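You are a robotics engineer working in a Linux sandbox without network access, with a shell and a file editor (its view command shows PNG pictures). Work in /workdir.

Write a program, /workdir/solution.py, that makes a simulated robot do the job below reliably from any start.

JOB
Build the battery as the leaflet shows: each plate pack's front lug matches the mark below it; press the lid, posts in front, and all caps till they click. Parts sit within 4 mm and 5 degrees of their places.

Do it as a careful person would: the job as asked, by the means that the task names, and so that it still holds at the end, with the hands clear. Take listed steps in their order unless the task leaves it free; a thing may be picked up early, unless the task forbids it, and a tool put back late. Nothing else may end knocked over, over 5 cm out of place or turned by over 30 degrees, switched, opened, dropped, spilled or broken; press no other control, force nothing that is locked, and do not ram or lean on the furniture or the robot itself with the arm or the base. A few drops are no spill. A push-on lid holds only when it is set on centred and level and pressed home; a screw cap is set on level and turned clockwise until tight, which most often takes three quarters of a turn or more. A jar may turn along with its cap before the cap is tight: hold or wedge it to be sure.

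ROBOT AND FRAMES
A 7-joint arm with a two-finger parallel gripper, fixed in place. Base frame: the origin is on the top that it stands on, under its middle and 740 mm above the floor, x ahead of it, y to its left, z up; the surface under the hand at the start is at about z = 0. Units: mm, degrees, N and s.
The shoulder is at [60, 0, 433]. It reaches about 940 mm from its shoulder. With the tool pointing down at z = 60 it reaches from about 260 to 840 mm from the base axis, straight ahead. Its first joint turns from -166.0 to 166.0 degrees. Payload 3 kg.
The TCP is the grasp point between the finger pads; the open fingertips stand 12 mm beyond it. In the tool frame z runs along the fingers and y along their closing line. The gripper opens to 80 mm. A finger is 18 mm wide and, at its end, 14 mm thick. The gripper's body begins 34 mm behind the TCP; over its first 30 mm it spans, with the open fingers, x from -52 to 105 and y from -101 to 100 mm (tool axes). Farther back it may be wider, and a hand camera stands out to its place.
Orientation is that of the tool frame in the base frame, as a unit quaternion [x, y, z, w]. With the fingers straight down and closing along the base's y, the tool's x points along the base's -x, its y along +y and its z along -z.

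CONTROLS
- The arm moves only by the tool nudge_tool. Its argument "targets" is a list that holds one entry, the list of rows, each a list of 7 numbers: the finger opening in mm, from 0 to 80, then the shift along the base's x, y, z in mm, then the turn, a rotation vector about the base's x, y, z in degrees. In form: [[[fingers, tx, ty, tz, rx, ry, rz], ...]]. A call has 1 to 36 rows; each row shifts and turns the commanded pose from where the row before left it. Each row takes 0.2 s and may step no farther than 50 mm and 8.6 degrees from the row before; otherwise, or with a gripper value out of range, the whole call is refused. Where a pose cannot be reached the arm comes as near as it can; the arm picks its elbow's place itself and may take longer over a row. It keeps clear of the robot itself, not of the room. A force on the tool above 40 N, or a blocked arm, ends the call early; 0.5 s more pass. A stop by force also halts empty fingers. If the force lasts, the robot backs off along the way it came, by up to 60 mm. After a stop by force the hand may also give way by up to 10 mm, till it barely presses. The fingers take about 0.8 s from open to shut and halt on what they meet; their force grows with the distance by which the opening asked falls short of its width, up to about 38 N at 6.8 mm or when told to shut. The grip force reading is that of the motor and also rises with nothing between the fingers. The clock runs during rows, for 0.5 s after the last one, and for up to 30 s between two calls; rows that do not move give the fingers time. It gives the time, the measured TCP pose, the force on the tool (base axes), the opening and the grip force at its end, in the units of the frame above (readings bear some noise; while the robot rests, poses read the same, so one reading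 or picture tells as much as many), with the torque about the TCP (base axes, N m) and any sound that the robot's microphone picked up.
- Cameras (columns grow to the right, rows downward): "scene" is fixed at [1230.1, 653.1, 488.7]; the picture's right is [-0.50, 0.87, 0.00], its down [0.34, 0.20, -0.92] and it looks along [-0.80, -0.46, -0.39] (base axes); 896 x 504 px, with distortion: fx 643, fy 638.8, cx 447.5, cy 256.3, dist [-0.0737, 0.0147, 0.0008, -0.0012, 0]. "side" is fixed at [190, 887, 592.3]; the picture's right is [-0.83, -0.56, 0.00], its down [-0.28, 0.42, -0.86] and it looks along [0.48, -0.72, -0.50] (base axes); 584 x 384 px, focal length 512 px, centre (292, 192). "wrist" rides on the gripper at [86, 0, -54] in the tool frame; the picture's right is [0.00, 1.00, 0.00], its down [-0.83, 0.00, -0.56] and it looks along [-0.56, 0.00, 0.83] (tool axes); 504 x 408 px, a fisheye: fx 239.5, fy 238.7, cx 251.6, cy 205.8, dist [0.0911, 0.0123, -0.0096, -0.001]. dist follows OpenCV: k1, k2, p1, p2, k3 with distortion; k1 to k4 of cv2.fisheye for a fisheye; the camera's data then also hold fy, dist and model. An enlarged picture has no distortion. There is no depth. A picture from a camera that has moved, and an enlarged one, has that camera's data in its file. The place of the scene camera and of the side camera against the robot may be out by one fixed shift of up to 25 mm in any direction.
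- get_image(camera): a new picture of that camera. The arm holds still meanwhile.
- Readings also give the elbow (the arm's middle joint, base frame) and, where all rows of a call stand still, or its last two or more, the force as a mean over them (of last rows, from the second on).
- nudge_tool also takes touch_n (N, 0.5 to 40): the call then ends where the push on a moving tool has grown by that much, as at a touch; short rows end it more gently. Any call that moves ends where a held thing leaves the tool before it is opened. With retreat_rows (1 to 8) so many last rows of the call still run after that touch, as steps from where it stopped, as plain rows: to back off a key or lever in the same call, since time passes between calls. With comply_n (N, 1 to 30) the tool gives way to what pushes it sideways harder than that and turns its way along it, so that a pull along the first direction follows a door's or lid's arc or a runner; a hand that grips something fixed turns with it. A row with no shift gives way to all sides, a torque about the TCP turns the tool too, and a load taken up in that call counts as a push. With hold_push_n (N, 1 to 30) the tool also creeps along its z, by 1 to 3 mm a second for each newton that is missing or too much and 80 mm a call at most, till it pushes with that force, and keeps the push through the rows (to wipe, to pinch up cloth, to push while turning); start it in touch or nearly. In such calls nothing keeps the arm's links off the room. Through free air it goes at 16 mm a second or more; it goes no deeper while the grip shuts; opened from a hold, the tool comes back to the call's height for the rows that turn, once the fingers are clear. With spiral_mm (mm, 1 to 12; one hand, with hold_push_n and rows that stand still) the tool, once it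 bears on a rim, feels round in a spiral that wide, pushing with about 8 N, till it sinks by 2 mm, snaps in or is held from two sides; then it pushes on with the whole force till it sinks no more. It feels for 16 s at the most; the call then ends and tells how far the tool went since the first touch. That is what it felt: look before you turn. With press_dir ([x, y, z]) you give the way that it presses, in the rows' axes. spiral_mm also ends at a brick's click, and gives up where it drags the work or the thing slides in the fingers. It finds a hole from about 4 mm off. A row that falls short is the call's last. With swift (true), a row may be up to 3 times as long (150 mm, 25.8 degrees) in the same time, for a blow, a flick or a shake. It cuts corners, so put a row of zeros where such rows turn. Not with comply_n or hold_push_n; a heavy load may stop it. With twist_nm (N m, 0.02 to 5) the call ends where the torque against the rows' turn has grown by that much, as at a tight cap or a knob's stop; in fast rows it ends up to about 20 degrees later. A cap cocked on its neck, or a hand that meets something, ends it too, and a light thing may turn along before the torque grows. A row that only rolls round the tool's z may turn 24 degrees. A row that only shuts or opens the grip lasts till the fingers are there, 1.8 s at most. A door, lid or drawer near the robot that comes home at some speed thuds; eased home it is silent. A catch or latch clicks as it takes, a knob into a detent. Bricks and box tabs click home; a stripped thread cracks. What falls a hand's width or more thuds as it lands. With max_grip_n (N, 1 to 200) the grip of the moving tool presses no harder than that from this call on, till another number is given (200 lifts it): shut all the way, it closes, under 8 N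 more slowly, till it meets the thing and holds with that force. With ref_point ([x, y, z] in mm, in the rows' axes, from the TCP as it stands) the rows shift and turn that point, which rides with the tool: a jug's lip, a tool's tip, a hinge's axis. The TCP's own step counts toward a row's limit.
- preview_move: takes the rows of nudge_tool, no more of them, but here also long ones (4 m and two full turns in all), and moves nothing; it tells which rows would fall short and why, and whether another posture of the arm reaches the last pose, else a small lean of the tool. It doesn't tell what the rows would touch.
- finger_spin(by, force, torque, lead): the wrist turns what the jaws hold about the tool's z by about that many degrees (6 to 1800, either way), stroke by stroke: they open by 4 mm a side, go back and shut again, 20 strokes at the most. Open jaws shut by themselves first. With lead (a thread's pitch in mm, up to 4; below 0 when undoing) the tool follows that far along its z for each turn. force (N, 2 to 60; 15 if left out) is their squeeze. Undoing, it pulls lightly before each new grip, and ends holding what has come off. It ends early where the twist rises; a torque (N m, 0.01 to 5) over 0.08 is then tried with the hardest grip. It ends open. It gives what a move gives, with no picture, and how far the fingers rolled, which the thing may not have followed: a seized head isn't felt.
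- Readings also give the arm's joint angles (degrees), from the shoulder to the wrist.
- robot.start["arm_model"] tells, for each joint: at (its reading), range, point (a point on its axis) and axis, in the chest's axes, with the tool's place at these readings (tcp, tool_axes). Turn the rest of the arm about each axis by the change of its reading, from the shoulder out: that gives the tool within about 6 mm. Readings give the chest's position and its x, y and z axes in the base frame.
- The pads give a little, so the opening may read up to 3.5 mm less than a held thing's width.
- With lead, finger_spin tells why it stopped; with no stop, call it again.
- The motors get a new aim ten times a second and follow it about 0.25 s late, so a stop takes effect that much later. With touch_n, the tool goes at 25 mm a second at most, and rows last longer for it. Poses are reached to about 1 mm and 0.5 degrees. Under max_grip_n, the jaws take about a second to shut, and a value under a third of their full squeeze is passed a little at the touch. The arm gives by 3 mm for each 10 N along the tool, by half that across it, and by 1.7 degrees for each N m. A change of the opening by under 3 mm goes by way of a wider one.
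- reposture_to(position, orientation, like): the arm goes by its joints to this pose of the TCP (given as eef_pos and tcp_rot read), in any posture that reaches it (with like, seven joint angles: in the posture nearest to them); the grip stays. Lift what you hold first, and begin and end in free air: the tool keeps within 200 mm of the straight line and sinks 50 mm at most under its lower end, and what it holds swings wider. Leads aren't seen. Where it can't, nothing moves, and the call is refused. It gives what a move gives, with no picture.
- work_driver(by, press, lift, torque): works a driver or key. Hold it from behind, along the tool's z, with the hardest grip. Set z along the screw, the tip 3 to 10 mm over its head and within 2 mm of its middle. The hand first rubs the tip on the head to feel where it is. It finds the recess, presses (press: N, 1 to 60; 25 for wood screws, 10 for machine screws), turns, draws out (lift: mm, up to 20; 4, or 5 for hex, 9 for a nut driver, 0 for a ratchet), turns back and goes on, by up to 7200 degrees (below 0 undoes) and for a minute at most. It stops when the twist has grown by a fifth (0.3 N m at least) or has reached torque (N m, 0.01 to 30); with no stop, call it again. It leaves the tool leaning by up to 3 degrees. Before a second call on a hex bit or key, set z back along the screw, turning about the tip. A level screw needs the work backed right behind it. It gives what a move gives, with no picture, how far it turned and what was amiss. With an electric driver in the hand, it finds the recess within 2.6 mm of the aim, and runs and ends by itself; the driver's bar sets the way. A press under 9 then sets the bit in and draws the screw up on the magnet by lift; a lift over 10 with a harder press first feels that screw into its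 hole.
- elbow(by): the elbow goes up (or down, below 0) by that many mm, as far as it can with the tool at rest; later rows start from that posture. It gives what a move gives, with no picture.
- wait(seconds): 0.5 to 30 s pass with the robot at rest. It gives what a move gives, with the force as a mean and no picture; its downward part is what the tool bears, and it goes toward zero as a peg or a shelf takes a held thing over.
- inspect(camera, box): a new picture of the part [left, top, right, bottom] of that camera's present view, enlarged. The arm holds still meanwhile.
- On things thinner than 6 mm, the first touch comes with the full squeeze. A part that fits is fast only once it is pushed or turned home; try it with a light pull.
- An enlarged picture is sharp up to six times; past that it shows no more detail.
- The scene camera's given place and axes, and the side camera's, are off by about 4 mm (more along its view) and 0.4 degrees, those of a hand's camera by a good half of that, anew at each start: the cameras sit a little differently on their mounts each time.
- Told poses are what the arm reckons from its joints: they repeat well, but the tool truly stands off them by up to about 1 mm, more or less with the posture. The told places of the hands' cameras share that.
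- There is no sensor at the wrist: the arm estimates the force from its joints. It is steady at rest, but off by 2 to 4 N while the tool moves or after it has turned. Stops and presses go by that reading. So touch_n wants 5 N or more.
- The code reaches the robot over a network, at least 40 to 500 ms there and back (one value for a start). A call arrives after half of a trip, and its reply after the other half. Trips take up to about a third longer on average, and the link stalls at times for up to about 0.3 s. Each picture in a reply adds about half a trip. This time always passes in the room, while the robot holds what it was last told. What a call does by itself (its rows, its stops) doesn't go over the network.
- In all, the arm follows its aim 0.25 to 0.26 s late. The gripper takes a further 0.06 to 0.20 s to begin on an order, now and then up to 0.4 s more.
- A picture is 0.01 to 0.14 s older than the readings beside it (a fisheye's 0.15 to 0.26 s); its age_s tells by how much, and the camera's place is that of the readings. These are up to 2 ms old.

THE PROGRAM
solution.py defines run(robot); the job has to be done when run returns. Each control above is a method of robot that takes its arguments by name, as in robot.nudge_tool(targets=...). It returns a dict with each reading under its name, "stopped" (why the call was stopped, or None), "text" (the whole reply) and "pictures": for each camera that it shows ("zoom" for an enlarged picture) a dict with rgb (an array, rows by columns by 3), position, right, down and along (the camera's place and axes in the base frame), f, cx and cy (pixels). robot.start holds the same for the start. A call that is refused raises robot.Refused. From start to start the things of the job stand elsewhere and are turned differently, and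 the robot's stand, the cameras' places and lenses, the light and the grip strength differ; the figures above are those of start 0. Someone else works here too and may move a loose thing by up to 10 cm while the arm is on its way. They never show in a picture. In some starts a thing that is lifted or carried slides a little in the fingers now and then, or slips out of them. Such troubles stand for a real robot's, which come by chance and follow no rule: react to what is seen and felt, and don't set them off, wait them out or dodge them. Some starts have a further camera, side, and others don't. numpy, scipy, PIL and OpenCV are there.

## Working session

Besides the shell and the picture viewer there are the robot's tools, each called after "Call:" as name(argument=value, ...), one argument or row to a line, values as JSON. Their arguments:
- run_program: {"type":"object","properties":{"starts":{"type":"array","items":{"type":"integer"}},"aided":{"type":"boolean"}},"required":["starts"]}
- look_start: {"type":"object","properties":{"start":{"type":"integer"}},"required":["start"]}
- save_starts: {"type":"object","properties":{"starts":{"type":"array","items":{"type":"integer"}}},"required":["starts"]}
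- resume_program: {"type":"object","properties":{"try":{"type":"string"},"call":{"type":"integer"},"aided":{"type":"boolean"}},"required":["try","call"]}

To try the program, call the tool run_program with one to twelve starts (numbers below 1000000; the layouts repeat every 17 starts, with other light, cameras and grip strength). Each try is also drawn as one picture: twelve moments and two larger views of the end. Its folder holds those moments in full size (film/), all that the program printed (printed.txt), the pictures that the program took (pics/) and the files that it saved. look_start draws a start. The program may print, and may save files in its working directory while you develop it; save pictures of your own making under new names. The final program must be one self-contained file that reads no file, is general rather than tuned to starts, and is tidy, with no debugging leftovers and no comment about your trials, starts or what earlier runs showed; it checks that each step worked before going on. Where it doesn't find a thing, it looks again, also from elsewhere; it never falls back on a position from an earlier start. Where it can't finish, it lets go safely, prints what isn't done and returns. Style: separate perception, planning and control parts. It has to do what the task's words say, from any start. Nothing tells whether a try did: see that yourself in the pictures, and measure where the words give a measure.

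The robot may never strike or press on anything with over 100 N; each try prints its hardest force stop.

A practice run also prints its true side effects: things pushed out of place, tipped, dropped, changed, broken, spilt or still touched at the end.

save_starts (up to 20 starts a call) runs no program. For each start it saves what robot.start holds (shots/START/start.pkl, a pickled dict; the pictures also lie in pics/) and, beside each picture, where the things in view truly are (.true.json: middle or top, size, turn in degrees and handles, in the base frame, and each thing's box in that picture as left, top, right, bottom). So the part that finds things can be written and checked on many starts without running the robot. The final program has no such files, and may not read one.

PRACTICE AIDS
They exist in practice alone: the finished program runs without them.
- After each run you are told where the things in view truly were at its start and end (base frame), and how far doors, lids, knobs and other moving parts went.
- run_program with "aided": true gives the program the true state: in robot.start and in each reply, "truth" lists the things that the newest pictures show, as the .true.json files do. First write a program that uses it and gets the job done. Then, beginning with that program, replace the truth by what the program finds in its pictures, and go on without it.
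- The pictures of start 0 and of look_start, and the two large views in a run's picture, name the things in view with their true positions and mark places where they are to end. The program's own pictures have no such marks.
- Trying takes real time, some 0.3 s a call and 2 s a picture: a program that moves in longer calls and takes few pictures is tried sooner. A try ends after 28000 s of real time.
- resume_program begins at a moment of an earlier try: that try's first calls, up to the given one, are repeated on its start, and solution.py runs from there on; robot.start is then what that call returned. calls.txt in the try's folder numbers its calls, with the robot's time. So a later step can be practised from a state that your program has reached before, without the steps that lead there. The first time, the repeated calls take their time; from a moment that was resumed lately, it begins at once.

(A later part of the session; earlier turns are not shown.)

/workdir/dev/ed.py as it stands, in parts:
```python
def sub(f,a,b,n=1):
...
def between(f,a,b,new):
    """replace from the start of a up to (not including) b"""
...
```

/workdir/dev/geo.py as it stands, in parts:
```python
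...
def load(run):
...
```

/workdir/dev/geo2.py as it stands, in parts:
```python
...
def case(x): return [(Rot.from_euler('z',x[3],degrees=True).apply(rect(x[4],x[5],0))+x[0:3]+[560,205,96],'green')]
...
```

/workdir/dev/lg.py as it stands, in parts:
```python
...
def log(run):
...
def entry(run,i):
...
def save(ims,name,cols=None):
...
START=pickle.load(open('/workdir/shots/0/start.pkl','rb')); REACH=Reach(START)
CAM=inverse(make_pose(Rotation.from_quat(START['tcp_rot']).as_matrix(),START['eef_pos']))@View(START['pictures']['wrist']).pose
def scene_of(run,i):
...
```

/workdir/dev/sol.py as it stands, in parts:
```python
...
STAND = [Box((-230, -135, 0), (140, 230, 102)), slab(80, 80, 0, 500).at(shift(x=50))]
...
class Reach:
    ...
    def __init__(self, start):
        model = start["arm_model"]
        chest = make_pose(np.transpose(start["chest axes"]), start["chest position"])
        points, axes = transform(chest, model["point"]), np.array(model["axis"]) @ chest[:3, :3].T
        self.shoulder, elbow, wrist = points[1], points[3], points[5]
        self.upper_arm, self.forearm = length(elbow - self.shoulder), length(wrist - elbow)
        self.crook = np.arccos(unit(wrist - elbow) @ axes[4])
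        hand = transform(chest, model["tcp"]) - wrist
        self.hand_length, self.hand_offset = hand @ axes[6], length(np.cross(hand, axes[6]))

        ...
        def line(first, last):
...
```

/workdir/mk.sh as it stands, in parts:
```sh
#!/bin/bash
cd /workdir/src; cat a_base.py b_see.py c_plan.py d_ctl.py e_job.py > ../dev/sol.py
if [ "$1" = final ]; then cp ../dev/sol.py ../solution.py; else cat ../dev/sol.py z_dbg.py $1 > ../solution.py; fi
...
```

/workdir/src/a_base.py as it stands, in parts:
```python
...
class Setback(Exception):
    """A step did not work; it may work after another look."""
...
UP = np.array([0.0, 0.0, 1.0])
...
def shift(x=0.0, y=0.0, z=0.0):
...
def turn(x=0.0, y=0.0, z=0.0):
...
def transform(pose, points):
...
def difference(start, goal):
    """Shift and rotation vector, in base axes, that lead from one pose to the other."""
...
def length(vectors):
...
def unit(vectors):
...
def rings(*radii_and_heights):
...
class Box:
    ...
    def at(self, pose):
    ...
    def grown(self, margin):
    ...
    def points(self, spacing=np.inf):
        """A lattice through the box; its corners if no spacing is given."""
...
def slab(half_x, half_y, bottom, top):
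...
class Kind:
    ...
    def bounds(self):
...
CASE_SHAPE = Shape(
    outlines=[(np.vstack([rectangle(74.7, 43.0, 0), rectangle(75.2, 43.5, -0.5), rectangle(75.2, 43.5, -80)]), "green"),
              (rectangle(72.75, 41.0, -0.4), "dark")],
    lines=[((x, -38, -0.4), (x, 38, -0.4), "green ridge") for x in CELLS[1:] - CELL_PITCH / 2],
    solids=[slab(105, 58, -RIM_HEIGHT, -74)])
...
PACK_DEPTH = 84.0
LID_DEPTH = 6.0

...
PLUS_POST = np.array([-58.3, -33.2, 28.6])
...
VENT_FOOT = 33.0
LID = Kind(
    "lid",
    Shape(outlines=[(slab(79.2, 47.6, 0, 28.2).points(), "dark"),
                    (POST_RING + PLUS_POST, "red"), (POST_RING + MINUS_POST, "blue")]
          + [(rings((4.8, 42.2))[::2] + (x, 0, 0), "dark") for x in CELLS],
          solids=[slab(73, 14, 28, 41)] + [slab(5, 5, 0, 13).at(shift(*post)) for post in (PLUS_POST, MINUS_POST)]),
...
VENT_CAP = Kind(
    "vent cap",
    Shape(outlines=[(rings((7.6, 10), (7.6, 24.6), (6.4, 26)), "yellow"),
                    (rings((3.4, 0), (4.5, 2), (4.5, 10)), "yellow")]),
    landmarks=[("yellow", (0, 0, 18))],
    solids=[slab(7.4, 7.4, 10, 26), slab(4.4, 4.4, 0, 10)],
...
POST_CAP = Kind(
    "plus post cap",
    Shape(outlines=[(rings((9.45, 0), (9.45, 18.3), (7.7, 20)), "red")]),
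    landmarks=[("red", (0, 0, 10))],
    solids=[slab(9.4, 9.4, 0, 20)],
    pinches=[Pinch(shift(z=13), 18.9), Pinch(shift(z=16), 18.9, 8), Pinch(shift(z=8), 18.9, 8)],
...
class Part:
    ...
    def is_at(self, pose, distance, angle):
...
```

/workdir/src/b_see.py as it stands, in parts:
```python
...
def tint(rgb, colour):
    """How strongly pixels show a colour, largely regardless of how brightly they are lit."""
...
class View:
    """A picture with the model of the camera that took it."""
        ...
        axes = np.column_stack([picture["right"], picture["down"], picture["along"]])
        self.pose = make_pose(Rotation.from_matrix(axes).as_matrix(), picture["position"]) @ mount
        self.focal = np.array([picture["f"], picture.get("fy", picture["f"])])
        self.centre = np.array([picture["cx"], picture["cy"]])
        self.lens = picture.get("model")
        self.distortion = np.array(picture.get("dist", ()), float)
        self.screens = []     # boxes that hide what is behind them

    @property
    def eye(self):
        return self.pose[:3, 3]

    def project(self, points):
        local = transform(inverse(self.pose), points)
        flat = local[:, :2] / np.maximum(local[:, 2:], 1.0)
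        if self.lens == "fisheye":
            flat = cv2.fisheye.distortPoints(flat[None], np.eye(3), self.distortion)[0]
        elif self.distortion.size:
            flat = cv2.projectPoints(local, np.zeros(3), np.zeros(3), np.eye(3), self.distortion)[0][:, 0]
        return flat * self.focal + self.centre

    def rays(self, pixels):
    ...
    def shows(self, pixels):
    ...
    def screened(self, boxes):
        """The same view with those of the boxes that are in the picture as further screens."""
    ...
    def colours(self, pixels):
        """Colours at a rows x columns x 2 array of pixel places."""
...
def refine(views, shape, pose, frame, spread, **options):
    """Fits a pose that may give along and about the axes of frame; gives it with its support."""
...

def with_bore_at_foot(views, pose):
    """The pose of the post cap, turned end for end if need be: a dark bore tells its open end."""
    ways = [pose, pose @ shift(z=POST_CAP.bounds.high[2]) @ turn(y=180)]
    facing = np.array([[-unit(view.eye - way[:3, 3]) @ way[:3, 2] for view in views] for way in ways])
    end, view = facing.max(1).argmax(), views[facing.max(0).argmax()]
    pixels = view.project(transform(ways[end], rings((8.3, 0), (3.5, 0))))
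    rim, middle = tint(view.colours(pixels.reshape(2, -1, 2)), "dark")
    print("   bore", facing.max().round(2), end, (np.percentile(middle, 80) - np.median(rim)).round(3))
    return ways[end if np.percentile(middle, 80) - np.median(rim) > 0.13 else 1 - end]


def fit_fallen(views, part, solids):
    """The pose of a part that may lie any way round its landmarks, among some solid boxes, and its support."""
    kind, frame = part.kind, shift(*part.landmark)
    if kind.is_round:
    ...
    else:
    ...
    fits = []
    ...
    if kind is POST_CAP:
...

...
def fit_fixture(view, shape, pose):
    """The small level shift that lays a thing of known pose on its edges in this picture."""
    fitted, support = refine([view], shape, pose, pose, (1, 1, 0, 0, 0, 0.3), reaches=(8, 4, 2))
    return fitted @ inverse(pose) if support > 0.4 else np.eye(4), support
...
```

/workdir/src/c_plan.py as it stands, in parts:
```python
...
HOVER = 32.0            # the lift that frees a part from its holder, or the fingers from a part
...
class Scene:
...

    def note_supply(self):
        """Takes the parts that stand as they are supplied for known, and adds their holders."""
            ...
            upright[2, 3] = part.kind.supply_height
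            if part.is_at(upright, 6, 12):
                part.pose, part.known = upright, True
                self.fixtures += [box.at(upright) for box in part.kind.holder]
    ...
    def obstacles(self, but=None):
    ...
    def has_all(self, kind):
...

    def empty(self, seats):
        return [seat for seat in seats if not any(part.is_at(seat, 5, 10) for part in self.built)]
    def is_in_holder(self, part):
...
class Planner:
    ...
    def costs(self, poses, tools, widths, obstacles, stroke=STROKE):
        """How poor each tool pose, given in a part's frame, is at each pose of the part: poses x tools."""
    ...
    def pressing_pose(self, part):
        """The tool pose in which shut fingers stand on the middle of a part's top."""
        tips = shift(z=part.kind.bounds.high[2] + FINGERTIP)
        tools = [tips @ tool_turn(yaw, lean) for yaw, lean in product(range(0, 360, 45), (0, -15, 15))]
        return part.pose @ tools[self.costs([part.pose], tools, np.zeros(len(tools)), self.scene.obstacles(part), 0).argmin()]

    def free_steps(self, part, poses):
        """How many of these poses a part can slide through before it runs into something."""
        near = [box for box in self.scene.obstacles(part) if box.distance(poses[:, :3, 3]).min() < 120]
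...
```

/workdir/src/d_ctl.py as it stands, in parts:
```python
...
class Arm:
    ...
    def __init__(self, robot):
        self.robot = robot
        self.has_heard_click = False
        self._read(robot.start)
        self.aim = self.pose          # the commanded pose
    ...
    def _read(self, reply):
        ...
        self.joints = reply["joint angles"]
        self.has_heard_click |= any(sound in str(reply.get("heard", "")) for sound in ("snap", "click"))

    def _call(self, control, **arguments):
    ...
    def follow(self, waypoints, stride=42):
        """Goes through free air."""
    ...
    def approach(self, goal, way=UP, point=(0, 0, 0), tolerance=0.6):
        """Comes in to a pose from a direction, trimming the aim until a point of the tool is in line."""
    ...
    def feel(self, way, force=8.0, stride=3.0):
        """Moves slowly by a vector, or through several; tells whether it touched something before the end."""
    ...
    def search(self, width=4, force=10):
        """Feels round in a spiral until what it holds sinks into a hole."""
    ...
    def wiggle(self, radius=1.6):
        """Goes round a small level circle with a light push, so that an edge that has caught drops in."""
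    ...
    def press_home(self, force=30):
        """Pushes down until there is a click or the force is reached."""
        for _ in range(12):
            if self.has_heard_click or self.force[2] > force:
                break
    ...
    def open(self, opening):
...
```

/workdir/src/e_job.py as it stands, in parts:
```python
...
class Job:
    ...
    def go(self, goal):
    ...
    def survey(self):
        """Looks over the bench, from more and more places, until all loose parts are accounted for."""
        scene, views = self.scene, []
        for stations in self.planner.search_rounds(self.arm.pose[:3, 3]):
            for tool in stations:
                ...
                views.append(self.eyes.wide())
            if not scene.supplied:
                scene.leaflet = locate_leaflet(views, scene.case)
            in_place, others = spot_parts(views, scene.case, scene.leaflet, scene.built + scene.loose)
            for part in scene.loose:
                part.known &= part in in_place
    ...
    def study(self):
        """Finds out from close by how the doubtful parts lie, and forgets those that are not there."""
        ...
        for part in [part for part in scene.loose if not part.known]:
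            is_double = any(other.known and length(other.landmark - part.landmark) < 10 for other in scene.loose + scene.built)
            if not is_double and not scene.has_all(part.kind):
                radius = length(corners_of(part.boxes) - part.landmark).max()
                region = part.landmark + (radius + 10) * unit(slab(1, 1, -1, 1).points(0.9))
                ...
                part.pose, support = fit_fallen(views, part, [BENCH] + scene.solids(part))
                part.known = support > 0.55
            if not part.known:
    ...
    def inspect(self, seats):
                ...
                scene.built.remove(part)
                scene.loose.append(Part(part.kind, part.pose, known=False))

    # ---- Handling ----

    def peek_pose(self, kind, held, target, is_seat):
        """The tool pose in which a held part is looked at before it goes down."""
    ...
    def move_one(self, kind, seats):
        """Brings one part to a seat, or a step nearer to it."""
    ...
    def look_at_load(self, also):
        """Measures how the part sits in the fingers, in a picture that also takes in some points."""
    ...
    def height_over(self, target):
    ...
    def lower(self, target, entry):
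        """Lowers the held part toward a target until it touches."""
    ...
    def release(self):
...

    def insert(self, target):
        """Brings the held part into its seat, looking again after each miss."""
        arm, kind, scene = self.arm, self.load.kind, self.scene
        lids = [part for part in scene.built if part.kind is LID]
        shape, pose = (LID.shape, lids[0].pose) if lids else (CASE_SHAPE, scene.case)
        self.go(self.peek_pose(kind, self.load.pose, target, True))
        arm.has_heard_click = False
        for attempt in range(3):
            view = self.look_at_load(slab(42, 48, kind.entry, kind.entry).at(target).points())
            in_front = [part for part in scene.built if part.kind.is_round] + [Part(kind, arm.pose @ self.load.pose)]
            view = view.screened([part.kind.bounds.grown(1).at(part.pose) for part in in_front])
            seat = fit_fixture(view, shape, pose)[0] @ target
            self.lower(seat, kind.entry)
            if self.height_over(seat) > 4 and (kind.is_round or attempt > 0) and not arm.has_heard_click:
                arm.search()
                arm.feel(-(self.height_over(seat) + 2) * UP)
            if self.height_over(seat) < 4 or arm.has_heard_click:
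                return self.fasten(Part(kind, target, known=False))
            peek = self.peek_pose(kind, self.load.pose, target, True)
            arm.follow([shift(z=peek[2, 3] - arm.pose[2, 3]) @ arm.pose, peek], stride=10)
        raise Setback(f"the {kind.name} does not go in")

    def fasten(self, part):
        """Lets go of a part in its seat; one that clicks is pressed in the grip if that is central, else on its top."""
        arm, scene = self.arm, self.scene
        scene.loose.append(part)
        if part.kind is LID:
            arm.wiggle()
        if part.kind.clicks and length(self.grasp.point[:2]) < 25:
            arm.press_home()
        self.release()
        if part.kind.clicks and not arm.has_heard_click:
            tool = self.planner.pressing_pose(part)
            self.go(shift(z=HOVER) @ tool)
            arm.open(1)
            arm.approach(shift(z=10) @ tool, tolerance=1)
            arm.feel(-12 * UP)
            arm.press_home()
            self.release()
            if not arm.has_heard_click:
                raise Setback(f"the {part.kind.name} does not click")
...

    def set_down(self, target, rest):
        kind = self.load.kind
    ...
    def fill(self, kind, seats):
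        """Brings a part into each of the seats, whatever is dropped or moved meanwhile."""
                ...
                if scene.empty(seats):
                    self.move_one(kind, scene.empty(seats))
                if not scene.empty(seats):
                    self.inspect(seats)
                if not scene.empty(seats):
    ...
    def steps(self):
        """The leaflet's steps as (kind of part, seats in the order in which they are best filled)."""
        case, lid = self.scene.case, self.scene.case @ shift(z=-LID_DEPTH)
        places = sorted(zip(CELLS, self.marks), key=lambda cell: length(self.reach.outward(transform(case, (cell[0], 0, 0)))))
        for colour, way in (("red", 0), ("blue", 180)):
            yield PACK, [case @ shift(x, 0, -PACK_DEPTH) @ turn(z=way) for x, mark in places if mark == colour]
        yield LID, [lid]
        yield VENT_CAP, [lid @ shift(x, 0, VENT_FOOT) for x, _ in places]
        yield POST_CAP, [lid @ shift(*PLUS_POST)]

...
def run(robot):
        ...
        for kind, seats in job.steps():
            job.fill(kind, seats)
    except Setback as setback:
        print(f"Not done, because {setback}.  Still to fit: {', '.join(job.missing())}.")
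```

```bash
cd /workdir/dev; python3 - <<'E'
from ed import *
between('b_see.py','def with_bore_at_foot(','def fit_fallen(','''def with_bore_at_foot(views, pose):
    """The pose of the post cap, turned end for end if need be: seen end on, a dark bore tells its foot."""
    ways = [pose, pose @ shift(z=POST_CAP.bounds.high[2]) @ turn(y=180)]
    facing = np.array([[-unit(view.eye - way[:3, 3]) @ way[:3, 2] for view in views] for way in ways])
    if facing.max() < 0.7:
        return pose
    end, view = facing.max(1).argmax(), views[facing.max(0).argmax()]
    pixels = view.project(transform(ways[end], rings((7.5, 0), (3.5, 0))))
    rim, middle = tint(view.colours(pixels.reshape(2, -1, 2)), "dark")
    return ways[end if np.percentile(middle, 80) - np.median(rim) > 0.16 else 1 - end]


''')
sub('b_see.py','''    """The small level shift that lays''','''    """The small shift that lays''')
sub('b_see.py','(1, 1, 0, 0, 0, 0.3), reaches=(8, 4, 2))','(1, 1, 1, 0, 0, 0.3), reaches=(12, 8, 4, 2))')
# catches
sub('d_ctl.py','        self.has_heard_click = False\n','        self.clicks = self.pops = 0   # how many catches were heard to take, and to come loose\n')
sub('d_ctl.py','''        self.has_heard_click |= any(sound in str(reply.get("heard", "")) for sound in ("snap", "click"))
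''','''        sounds = str(reply.get("heard", ""))
        self.clicks += sounds.count("snap") + sounds.count("click")
        self.pops += sounds.count("pop")
''')
sub('d_ctl.py','''        for _ in range(12):
            if self.has_heard_click or''','''        clicks = self.clicks
        for _ in range(12):
            if self.clicks > clicks or''')
between('e_job.py','    def insert(self, target):','    def set_down(','''    def insert(self, target):
        """Brings the held part into its seat, looking again after each miss."""
        arm, kind, scene = self.arm, self.load.kind, self.scene
        shape, pose = (LID.shape, scene.lid) if kind.is_round else (CASE_SHAPE, scene.case)
        self.go(self.peek_pose(kind, self.load.pose, target, True))
        clicks = arm.clicks
        for attempt in range(3):
            view = self.look_at_load(slab(42, 48, kind.entry, kind.entry).at(target).points())
            in_front = [part for part in scene.built if part.kind.is_round] + [Part(kind, arm.pose @ self.load.pose)]
            view = view.screened([part.kind.bounds.grown(1).at(part.pose) for part in in_front])
            seat = fit_fixture(view, shape, pose)[0] @ target
            self.lower(seat, kind.entry)
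            if self.height_over(seat) > 4 and (kind.is_round or attempt > 0) and arm.clicks == clicks:
                arm.search()
                if arm.clicks == clicks:
                    arm.feel(-(self.height_over(seat) + 2) * UP)
            if self.height_over(seat) < 4 or arm.clicks > clicks:
                return self.fasten(Part(kind, target, known=False), clicks + kind.clicks)
            peek = self.peek_pose(kind, self.load.pose, target, True)
            arm.follow([shift(z=peek[2, 3] - arm.pose[2, 3]) @ arm.pose, peek], stride=10)
        raise Setback(f"the {kind.name} does not go in")

    def fasten(self, part, clicks_due):
        """Presses the held part home and lets go; if it has not clicked by then, presses on its top."""
        arm, scene = self.arm, self.scene
        scene.loose.append(part)
        if arm.clicks < clicks_due and part.kind is LID:
            arm.wiggle()
        if arm.clicks < clicks_due:
            arm.press_home()
        self.release()
        if arm.clicks < clicks_due:
            self.press(part)
        if arm.clicks < clicks_due:
            raise Setback(f"the {part.kind.name} does not click")
        scene.loose.remove(part)
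        scene.built.append(Part(part.kind, part.pose))

    def press(self, part):
        """Presses on the top of a part with shut fingers, if they can get at it."""
        arm, tool = self.arm, self.planner.pressing_pose(part)
        if tool is not None:
            self.go(shift(z=HOVER) @ tool)
            arm.open(1)
            arm.approach(shift(z=10) @ tool, tolerance=1)
            arm.feel(-12 * UP)
            arm.press_home()
            self.release()

    def secure(self):
        """Presses the lid and the caps anew while one of them has been heard to pop; tells whether all hold."""
        parts = [part for part in self.scene.built if part.kind.clicks]

        def all_hold():
            return self.arm.clicks - self.arm.pops >= len(parts)

        for part in sorted(parts, key=lambda part: length(part.middle - self.scene.case[:3, 3])):
            if not all_hold():
                self.press(part)
        return all_hold()

''')
sub('c_plan.py','''stand on the middle of a part's top."""''','''stand on the middle of a part's top, or None."""''')
between('c_plan.py','        return part.pose @ tools[self.costs(','\n    def free_steps','''        costs = self.costs([part.pose], tools, np.zeros(len(tools)), self.scene.obstacles(part), stroke=0)
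        return part.pose @ tools[costs.argmin()] if costs.min() < np.inf else None
''')
sub('c_plan.py','''    def note_supply(self):''','''    @property
    def lid(self):
        """The pose of the lid on the case."""
        return next((part.pose for part in self.built if part.kind is LID), self.case @ shift(z=-LID_DEPTH))

    def note_supply(self):''')
sub('c_plan.py','''            if part.is_at(upright, 6, 12):
''','''            if part.is_at(upright, 6, 12) and not self.is_in_holder(part):
''')
sub('e_job.py','''        case, lid = self.scene.case, self.scene.case @ shift(z=-LID_DEPTH)
''','''        scene, case = self.scene, self.scene.case
''')
sub('e_job.py','''        yield LID, [lid]
        yield VENT_CAP, [lid @ shift(x, 0, VENT_FOOT) for x, _ in places]
        yield POST_CAP, [lid @ shift(*PLUS_POST)]''','''        yield LID, [scene.lid]
        yield VENT_CAP, [scene.lid @ shift(x, 0, VENT_FOOT) for x, _ in places]
        yield POST_CAP, [scene.lid @ shift(*PLUS_POST)]''')
sub('e_job.py','''                scene.loose.append(Part(part.kind, part.pose, known=False))
''','''                scene.loose.append(Part(part.kind, part.pose, known=False))
            elif part.kind is LID:
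                part.pose = pose
''')
sub('e_job.py','''                    self.move_one(kind, scene.empty(seats))
''','''                    self.move_one(kind, scene.empty(seats))
                self.secure()
''')
sub('e_job.py','''            job.fill(kind, seats)
''','''            job.fill(kind, seats)
        if not job.secure():
            print("Not done: the lid or a cap came loose and did not click again.")
''')
sub('e_job.py','''        scene, views = self.scene, []
''','''        scene, views, is_first = self.scene, [], not self.scene.supplied
''')
sub('e_job.py','''            if not scene.supplied:
                scene.note_supply()
            self.study()
''','''            if is_first:
                scene.note_supply()
            self.study()
            if is_first:
                scene.note_supply()
''')
sub('a_base.py','LID_DEPTH = 6.0','LID_DEPTH = 5.5')
E
cd ..; ./mk.sh; cd dev; export OMP_NUM_THREADS=1 OPENBLAS_NUM_THREADS=1; time python3 -u t9.py '(24,25)' vent; cat > t8.py <<'E'
from lg import *
for run in ((25,26),(25,31),(25,27),(25,33)):
    print(run)
    for i,e in enumerate(log(run)):
        if e[0]=='fit_fixture' and pickle.loads(e[1])[1]['Shape']=='case':
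            n,(v,shape,P),t=entry(run,i); F=P; o=[]
            for spread in ((1,1,0,0,0,.3),(1,1,1,0,0,.3)):
                p,s=refine([v],shape,P,F,spread,reaches=(12,8,4,2)); d=difference(F,p); o.append(f"{d[np.flatnonzero(spread)[:-1]].round(1)} {s:.2f}")
            print('   ',*[x.ljust(20) for x in o])
E
python3 t8.py
```

```text
(24, 10) 90 vent  s 0.87>0.99 tilt 90>91 z 8 true 90 err 0.2>0.2
(24, 10) 112 vent  s 0.83>0.98 tilt 89>90 z 8 true 90 err 0.9>0.9
(24, 14) 87 vent  s 0.00>0.00 tilt 0>0 z 102 true 1 err 64.2>64.2
(24, 14) 89 vent  s 0.00>0.00 tilt 0>0 z 102 true 1 err 64.2>64.2
(24, 24) 64 vent  s 0.89>0.98 tilt 0>0 z 133 true 0 err 1.8>1.9
(24, 24) 79 vent  s 0.44>0.57 tilt 0>0 z 145 true 0 err 8.9>9.0
(24, 24) 80 vent  s 0.59>0.87 tilt 89>90 z 9 true 90 err 2.0>1.8
(24, 24) 103 vent  s 0.84>1.00 tilt 91>91 z 8 true 90 err 1.7>1.7
(24, 24) 108 vent  s 0.74>1.00 tilt 90>89 z 9 true 90 err 1.7>1.6
(24, 8) 94 vent  s 0.93>0.96 tilt 89>92 z 8 true 90 err 1.1>1.1
(24, 8) 99 vent  s 0.85>1.00 tilt 89>89 z 8 true 90 err 2.0>1.7
(24, 8) 124 vent  s 0.34>0.78 tilt 180>8 z 136 true 0 err 28.3>3.0
(24, 8) 125 vent  s 0.80>0.98 tilt 90>89 z 8 true 90 err 1.2>1.2
(25, 30) 9 vent  s 0.34>0.72 tilt 0>0 z 21
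(25, 30) 10 vent  s 0.76>0.77 tilt 0>0 z 23
(25, 30) 12 vent  s 0.50>0.76 tilt 180>0 z 23
(25, 30) 14 vent  s 0.48>0.76 tilt 3>0 z 23
(25, 30) 20 vent  s 0.33>0.35 tilt 0>0 z 11
(25, 30) 22 vent  s 0.48>0.76 tilt 180>0 z 23
(25, 30) 24 vent  s 0.50>0.76 tilt 177>0 z 23
(25, 30) 91 vent  s 0.12>0.16 tilt 180>0 z 147
(25, 30) 92 vent  s 0.54>0.76 tilt 0>0 z 24
(25, 30) 93 vent  s 0.59>0.98 tilt 3>0 z 33
(25, 30) 95 vent  s 0.51>0.74 tilt 0>0 z 24
(25, 30) 96 vent  s 0.13>0.18 tilt 180>0 z 146
(25, 30) 98 vent  s 0.49>0.76 tilt 180>0 z 24
(25, 30) 105 vent  s 0.27>0.59 tilt 23>0 z 147
(25, 30) 106 vent  s 0.42>0.70 tilt 157>7 z 18
(25, 30) 107 vent  s 0.12>0.25 tilt 0>42 z 155
(25, 30) 109 vent  s 0.14>0.37 tilt 0>0 z 147
(25, 30) 110 vent  s 0.50>0.72 tilt 5>0 z 25
(25, 30) 112 vent  s 0.51>0.75 tilt 0>0 z 24
(25, 30) 113 vent  s 0.11>0.40 tilt 0>0 z 148
(25, 30) 115 vent  s 0.32>0.53 tilt 0>0 z 149
(25, 30) 116 vent  s 0.19>0.25 tilt 42>41 z 154
(25, 30) 117 vent  s 0.56>0.76 tilt 0>0 z 24
(25, 31) 75 vent  s 0.99>0.99 tilt 90>90 z 26
(25, 36) 77 vent  s 0.96>0.99 tilt 90>86 z 7
(25, 36) 88 vent  s 0.93>1.00 tilt 92>92 z 7
(25, 36) 93 vent  s 0.86>0.98 tilt 91>91 z 8
(25, 36) 98 vent  s 0.88>1.00 tilt 90>89 z 8
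(25, 26)
    [ 0.4 -0.3] 0.99     [ 0.6 -0.3 -0.7] 0.99
    [-0.6 -0.2] 1.00     [-0.5 -0.1 -0.3] 1.00
    [-0.2 -0.3] 1.00     [-0.2 -0.3 -0.1] 1.00
    [ 0.8 -0. ] 0.95     [ 0.8 -0.   0. ] 0.95
    [ 0.1 -0.2] 0.93     [ 0.2 -0.2 -0.5] 0.94
    [ 0.3 -0.2] 1.00     [ 0.1 -0.2  0.7] 1.00
    [-0.  0.] 0.00       [-0.  0.  0.] 0.00  
(25, 31)
    [ 0.3 -0.2] 1.00     [ 0.5 -0.2 -0.6] 0.99
    [-0.7  0. ] 1.00     [-0.6  0.  -0.5] 1.00
    [-0.1 -0.4] 1.00     [-0.  -0.4 -0.2] 1.00
    [0.3 0.1] 0.95       [0.2 0.1 0.1] 0.95  
    [-0.1 -0.3] 0.94     [-0.1 -0.3 -0.6] 0.94
    [-0.4 -0.3] 1.00     [-0.4 -0.3  0.3] 1.00
    [-0.1  0.1] 0.79     [-0.1  0.1 -0.2] 0.80
(25, 27)
    [-0.2 -0.3] 0.99     [-0.1 -0.5 -0.8] 0.99
    [-0.2 -0.2] 0.98     [-0.2 -0.3 -0.4] 0.98
    [-0.3  0. ] 0.93     [-0.3 -0.1 -0.5] 0.93
    [-0.1 -1. ] 0.95     [-0.1 -1.  -0.1] 0.95
    [ 0.2 -0.8] 0.95     [ 0.2 -1.  -0.8] 0.96
    [-0.4 -0.3] 1.00     [-0.4 -0.2  0.3] 1.00
    [-0.3  0.1] 0.96     [-0.3  0.1 -0.2] 0.97
(25, 33)
    [ 0.6 -0. ] 1.00     [ 0.5 -0.   0.2] 1.00
    [-0.1 -0.3] 0.91     [ 0.2 -0.3 -0.9] 1.00
    [ 0.1 -0.1] 1.00     [ 0.2 -0.  -0.4] 1.00
    [ 0.7 -0.2] 0.90     [ 0.8 -0.2 -0.1] 0.90
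    [ 0.2 -0. ] 0.94     [ 0.2 -0.  -0.3] 0.94
    [0.1 0. ] 0.94       [ 0.2  0.  -0.2] 0.94
    [-0.2  0.1] 0.91     [-0.2  0.1 -0.1] 0.92
real	0m45.093s
user	1m27.678s
sys	0m0.370s
```

```bash
cd /workdir/dev; python3 - <<'E'
from ed import *
between('e_job.py','            is_double = any(','                radius =','''            if not scene.is_double(part) and not scene.has_all(part.kind):
''')
sub('e_job.py','part.known = support > 0.55','part.known = support > 0.62 and not scene.is_double(part)')
sub('c_plan.py','''    def empty(self''','''    def is_double(self, part):
        """Tells whether a doubtful part is where a known one is."""
        return any(other.known and length(other.landmark - part.landmark) < 12 for other in self.loose + self.built)

    def empty(self''')
E
cd ..; ./mk.sh; cd dev; export OMP_NUM_THREADS=1 OPENBLAS_NUM_THREADS=1; time python3 -u t9.py '(16,23,24,25)' 'pack|lid' | sed 's/plate/p/; s/tilt/t/'
```

```text
(16, 10) 9 p s 0.84>0.84 t 0>0 z 56 true 0 err 0.8>0.7
(16, 10) 50 lid s 0.97>0.91 t 0>0 z 22 true 0 err 0.7>0.7
(16, 10) 55 lid s 0.84>0.79 t 4>4 z 26 true 4 err 0.5>0.6
(16, 14) 12 p s 0.87>0.88 t 0>0 z 58 true 0 err 1.1>1.1
(16, 14) 35 p s 0.93>0.94 t 0>0 z 57 true 0 err 0.9>0.9
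(16, 14) 45 p s 0.91>0.93 t 89>89 z 10 true 90 err 1.1>1.2
(16, 3) 17 p s 0.92>0.94 t 72>72 z 28 true 72 err 0.8>0.9
(16, 3) 22 p s 0.79>0.79 t 0>0 z 52 true 0 err 0.7>0.6
(16, 3) 32 p s 0.97>1.00 t 0>0 z 63 true 0 err 0.6>0.7
(16, 3) 45 p s 0.85>0.83 t 1>2 z 57 true 0 err 1.8>2.1
(16, 7) 16 p s 1.00>1.00 t 0>0 z 63 true 0 err 0.3>0.2
(16, 7) 29 p s 0.89>0.84 t 0>0 z 57 true 0 err 0.6>0.6
(16, 7) 34 p s 0.84>0.84 t 0>0 z 57 true 0 err 0.5>0.6
(16, 7) 49 p s 0.88>0.88 t 0>0 z 56 true 0 err 0.9>0.9
(16, 7) 54 p s 0.84>0.86 t 0>0 z 57 true 0 err 0.9>0.9
(16, 7) 67 lid s 0.87>0.82 t 0>0 z 22 true 0 err 0.8>0.8
(16, 8) 12 p s 0.87>0.89 t 90>90 z 106 true 90 err 1.0>1.0
(16, 8) 17 p s 0.88>0.89 t 0>0 z 51 true 0 err 0.5>0.5
(16, 8) 40 p s 0.90>0.91 t 89>89 z 10 true 90 err 0.4>0.5
(16, 9) 48 lid s 0.92>0.92 t 0>0 z 23 true 0 err 1.5>1.5
(23, 24) 55 lid s 0.80>0.85 t 0>0 z 22
(23, 24) 60 lid s 0.82>0.85 t 0>0 z 22
(24, 10) 17 p s 0.95>0.93 t 0>0 z 62 true 0 err 0.9>0.9
(24, 10) 30 p s 0.97>1.00 t 0>0 z 62 true 0 err 0.6>0.6
(24, 10) 35 p s 0.84>0.87 t 110>110 z 25 true 110 err 1.6>1.6
(24, 10) 44 p s 0.93>0.93 t 108>108 z 23 true 108 err 0.9>0.9
(24, 10) 47 p s 0.83>0.89 t 95>95 z 13 true 96 err 1.0>0.9
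(24, 10) 50 p s 0.89>0.92 t 89>89 z 10 true 90 err 0.8>0.8
(24, 10) 53 p s 0.94>0.97 t 90>90 z 10 true 90 err 0.8>0.7
(24, 10) 56 p s 0.88>0.92 t 90>90 z 8 true 90 err 1.6>1.6
(24, 10) 61 p s 0.95>0.95 t 0>0 z 50 true 0 err 0.7>0.7
(24, 10) 74 lid s 0.84>0.85 t 0>0 z 22 true 0 err 0.8>0.8
(24, 14) 13 p s 0.97>0.93 t 0>0 z 63 true 0 err 0.8>0.8
(24, 24) 22 p s 0.81>0.80 t 0>0 z 58 true 0 err 0.8>0.8
(24, 24) 53 lid s 0.84>0.88 t 0>0 z 22 true 0 err 0.8>0.9
(24, 8) 23 p s 0.79>0.87 t 0>0 z 57 true 0 err 1.0>1.1
(24, 8) 28 p s 0.95>0.97 t 0>0 z 63 true 0 err 1.2>1.1
(24, 8) 36 p s 0.75>0.92 t 0>0 z 57 true 0 err 1.2>1.2
(24, 8) 52 p s 0.41>0.86 t 47>36 z 60 true 35 err 13.7>2.1
(24, 8) 53 p s 0.91>0.94 t 35>35 z 60 true 35 err 1.3>1.3
(24, 8) 55 p s 0.30>0.39 t 0>158 z 121 true 12 err 4.7>66.4
(24, 8) 56 p s 0.36>0.85 t 0>36 z 61 true 35 err 23.5>2.3
(24, 8) 58 p s 0.90>0.92 t 35>35 z 60 true 35 err 1.5>1.4
(24, 8) 65 p s 0.84>0.90 t 90>90 z 10 true 90 err 1.4>1.3
(24, 8) 70 p s 0.75>0.80 t 0>0 z 51 true 0 err 1.9>1.9
(25, 30) 19 p s 0.70>0.72 t 3>3 z 58
real	4m23.692s
user	8m36.260s
sys	0m0.519s
```

```bash
cd /workdir/dev; cat > t10.py <<'E'
from lg import *
ims=[]
for s in range(0,20):
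    S=pickle.load(open(f'/workdir/shots/{s}/start.pkl','rb'))
    best=None
    for c in ('scene','side'):
        if c not in S['pictures']: continue
        v=View(S['pictures'][c]); P=v.project(STAND[0].points()); k=v.shows(P).sum()+v.focal[0]/length(v.eye)
        if best is None or k>best[0]: best=k,v,P
    k,v,P=best
    if k<6: continue
    im=np.clip(v.image*1.3,0,255).astype(np.uint8).copy()
    lo=np.maximum(P.min(0)-15,0).astype(int); hi=(P.max(0)+15).astype(int); f=330/(hi[0]-lo[0])
    im=cv2.resize(im[lo[1]:hi[1],lo[0]:hi[0]],None,fx=f,fy=f,interpolation=cv2.INTER_CUBIC); Q=((P-lo)*f).astype(int)
    for a,b in combinations(range(8),2):
        if bin(a^b).count('1')==1: cv2.line(im,tuple(Q[a]),tuple(Q[b]),(255,0,255),1)
    cv2.putText(im,str(s),(5,20),0,.7,(255,255,0),2); ims.append(im[:230]); print(s,S['chest position'],end=';')
save(ims[:12],'v1.png',4)
E
python3 t10.py
```

```text
0 [-0.1, -0.1, 433.0];3 [-0.1, -0.0, 433.0];4 [-0.1, -0.0, 433.1];5 [-0.1, 0.0, 433.1];6 [-0.0, 0.1, 432.9];7 [0.0, -0.1, 432.9];8 [0.1, 0.0, 433.0];9 [0.2, 0.1, 433.0];10 [-0.1, -0.0, 433.1];11 [0.0, -0.1, 433.0];12 [-0.0, -0.2, 433.1];13 [0.1, 0.0, 432.9];14 [-0.1, -0.0, 433.0];15 [0.1, -0.1, 432.8];16 [-0.0, -0.1, 433.0];17 [-0.0, -0.1, 432.8];18 [0.1, -0.0, 433.0];19 [0.1, -0.0, 432.9];
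```

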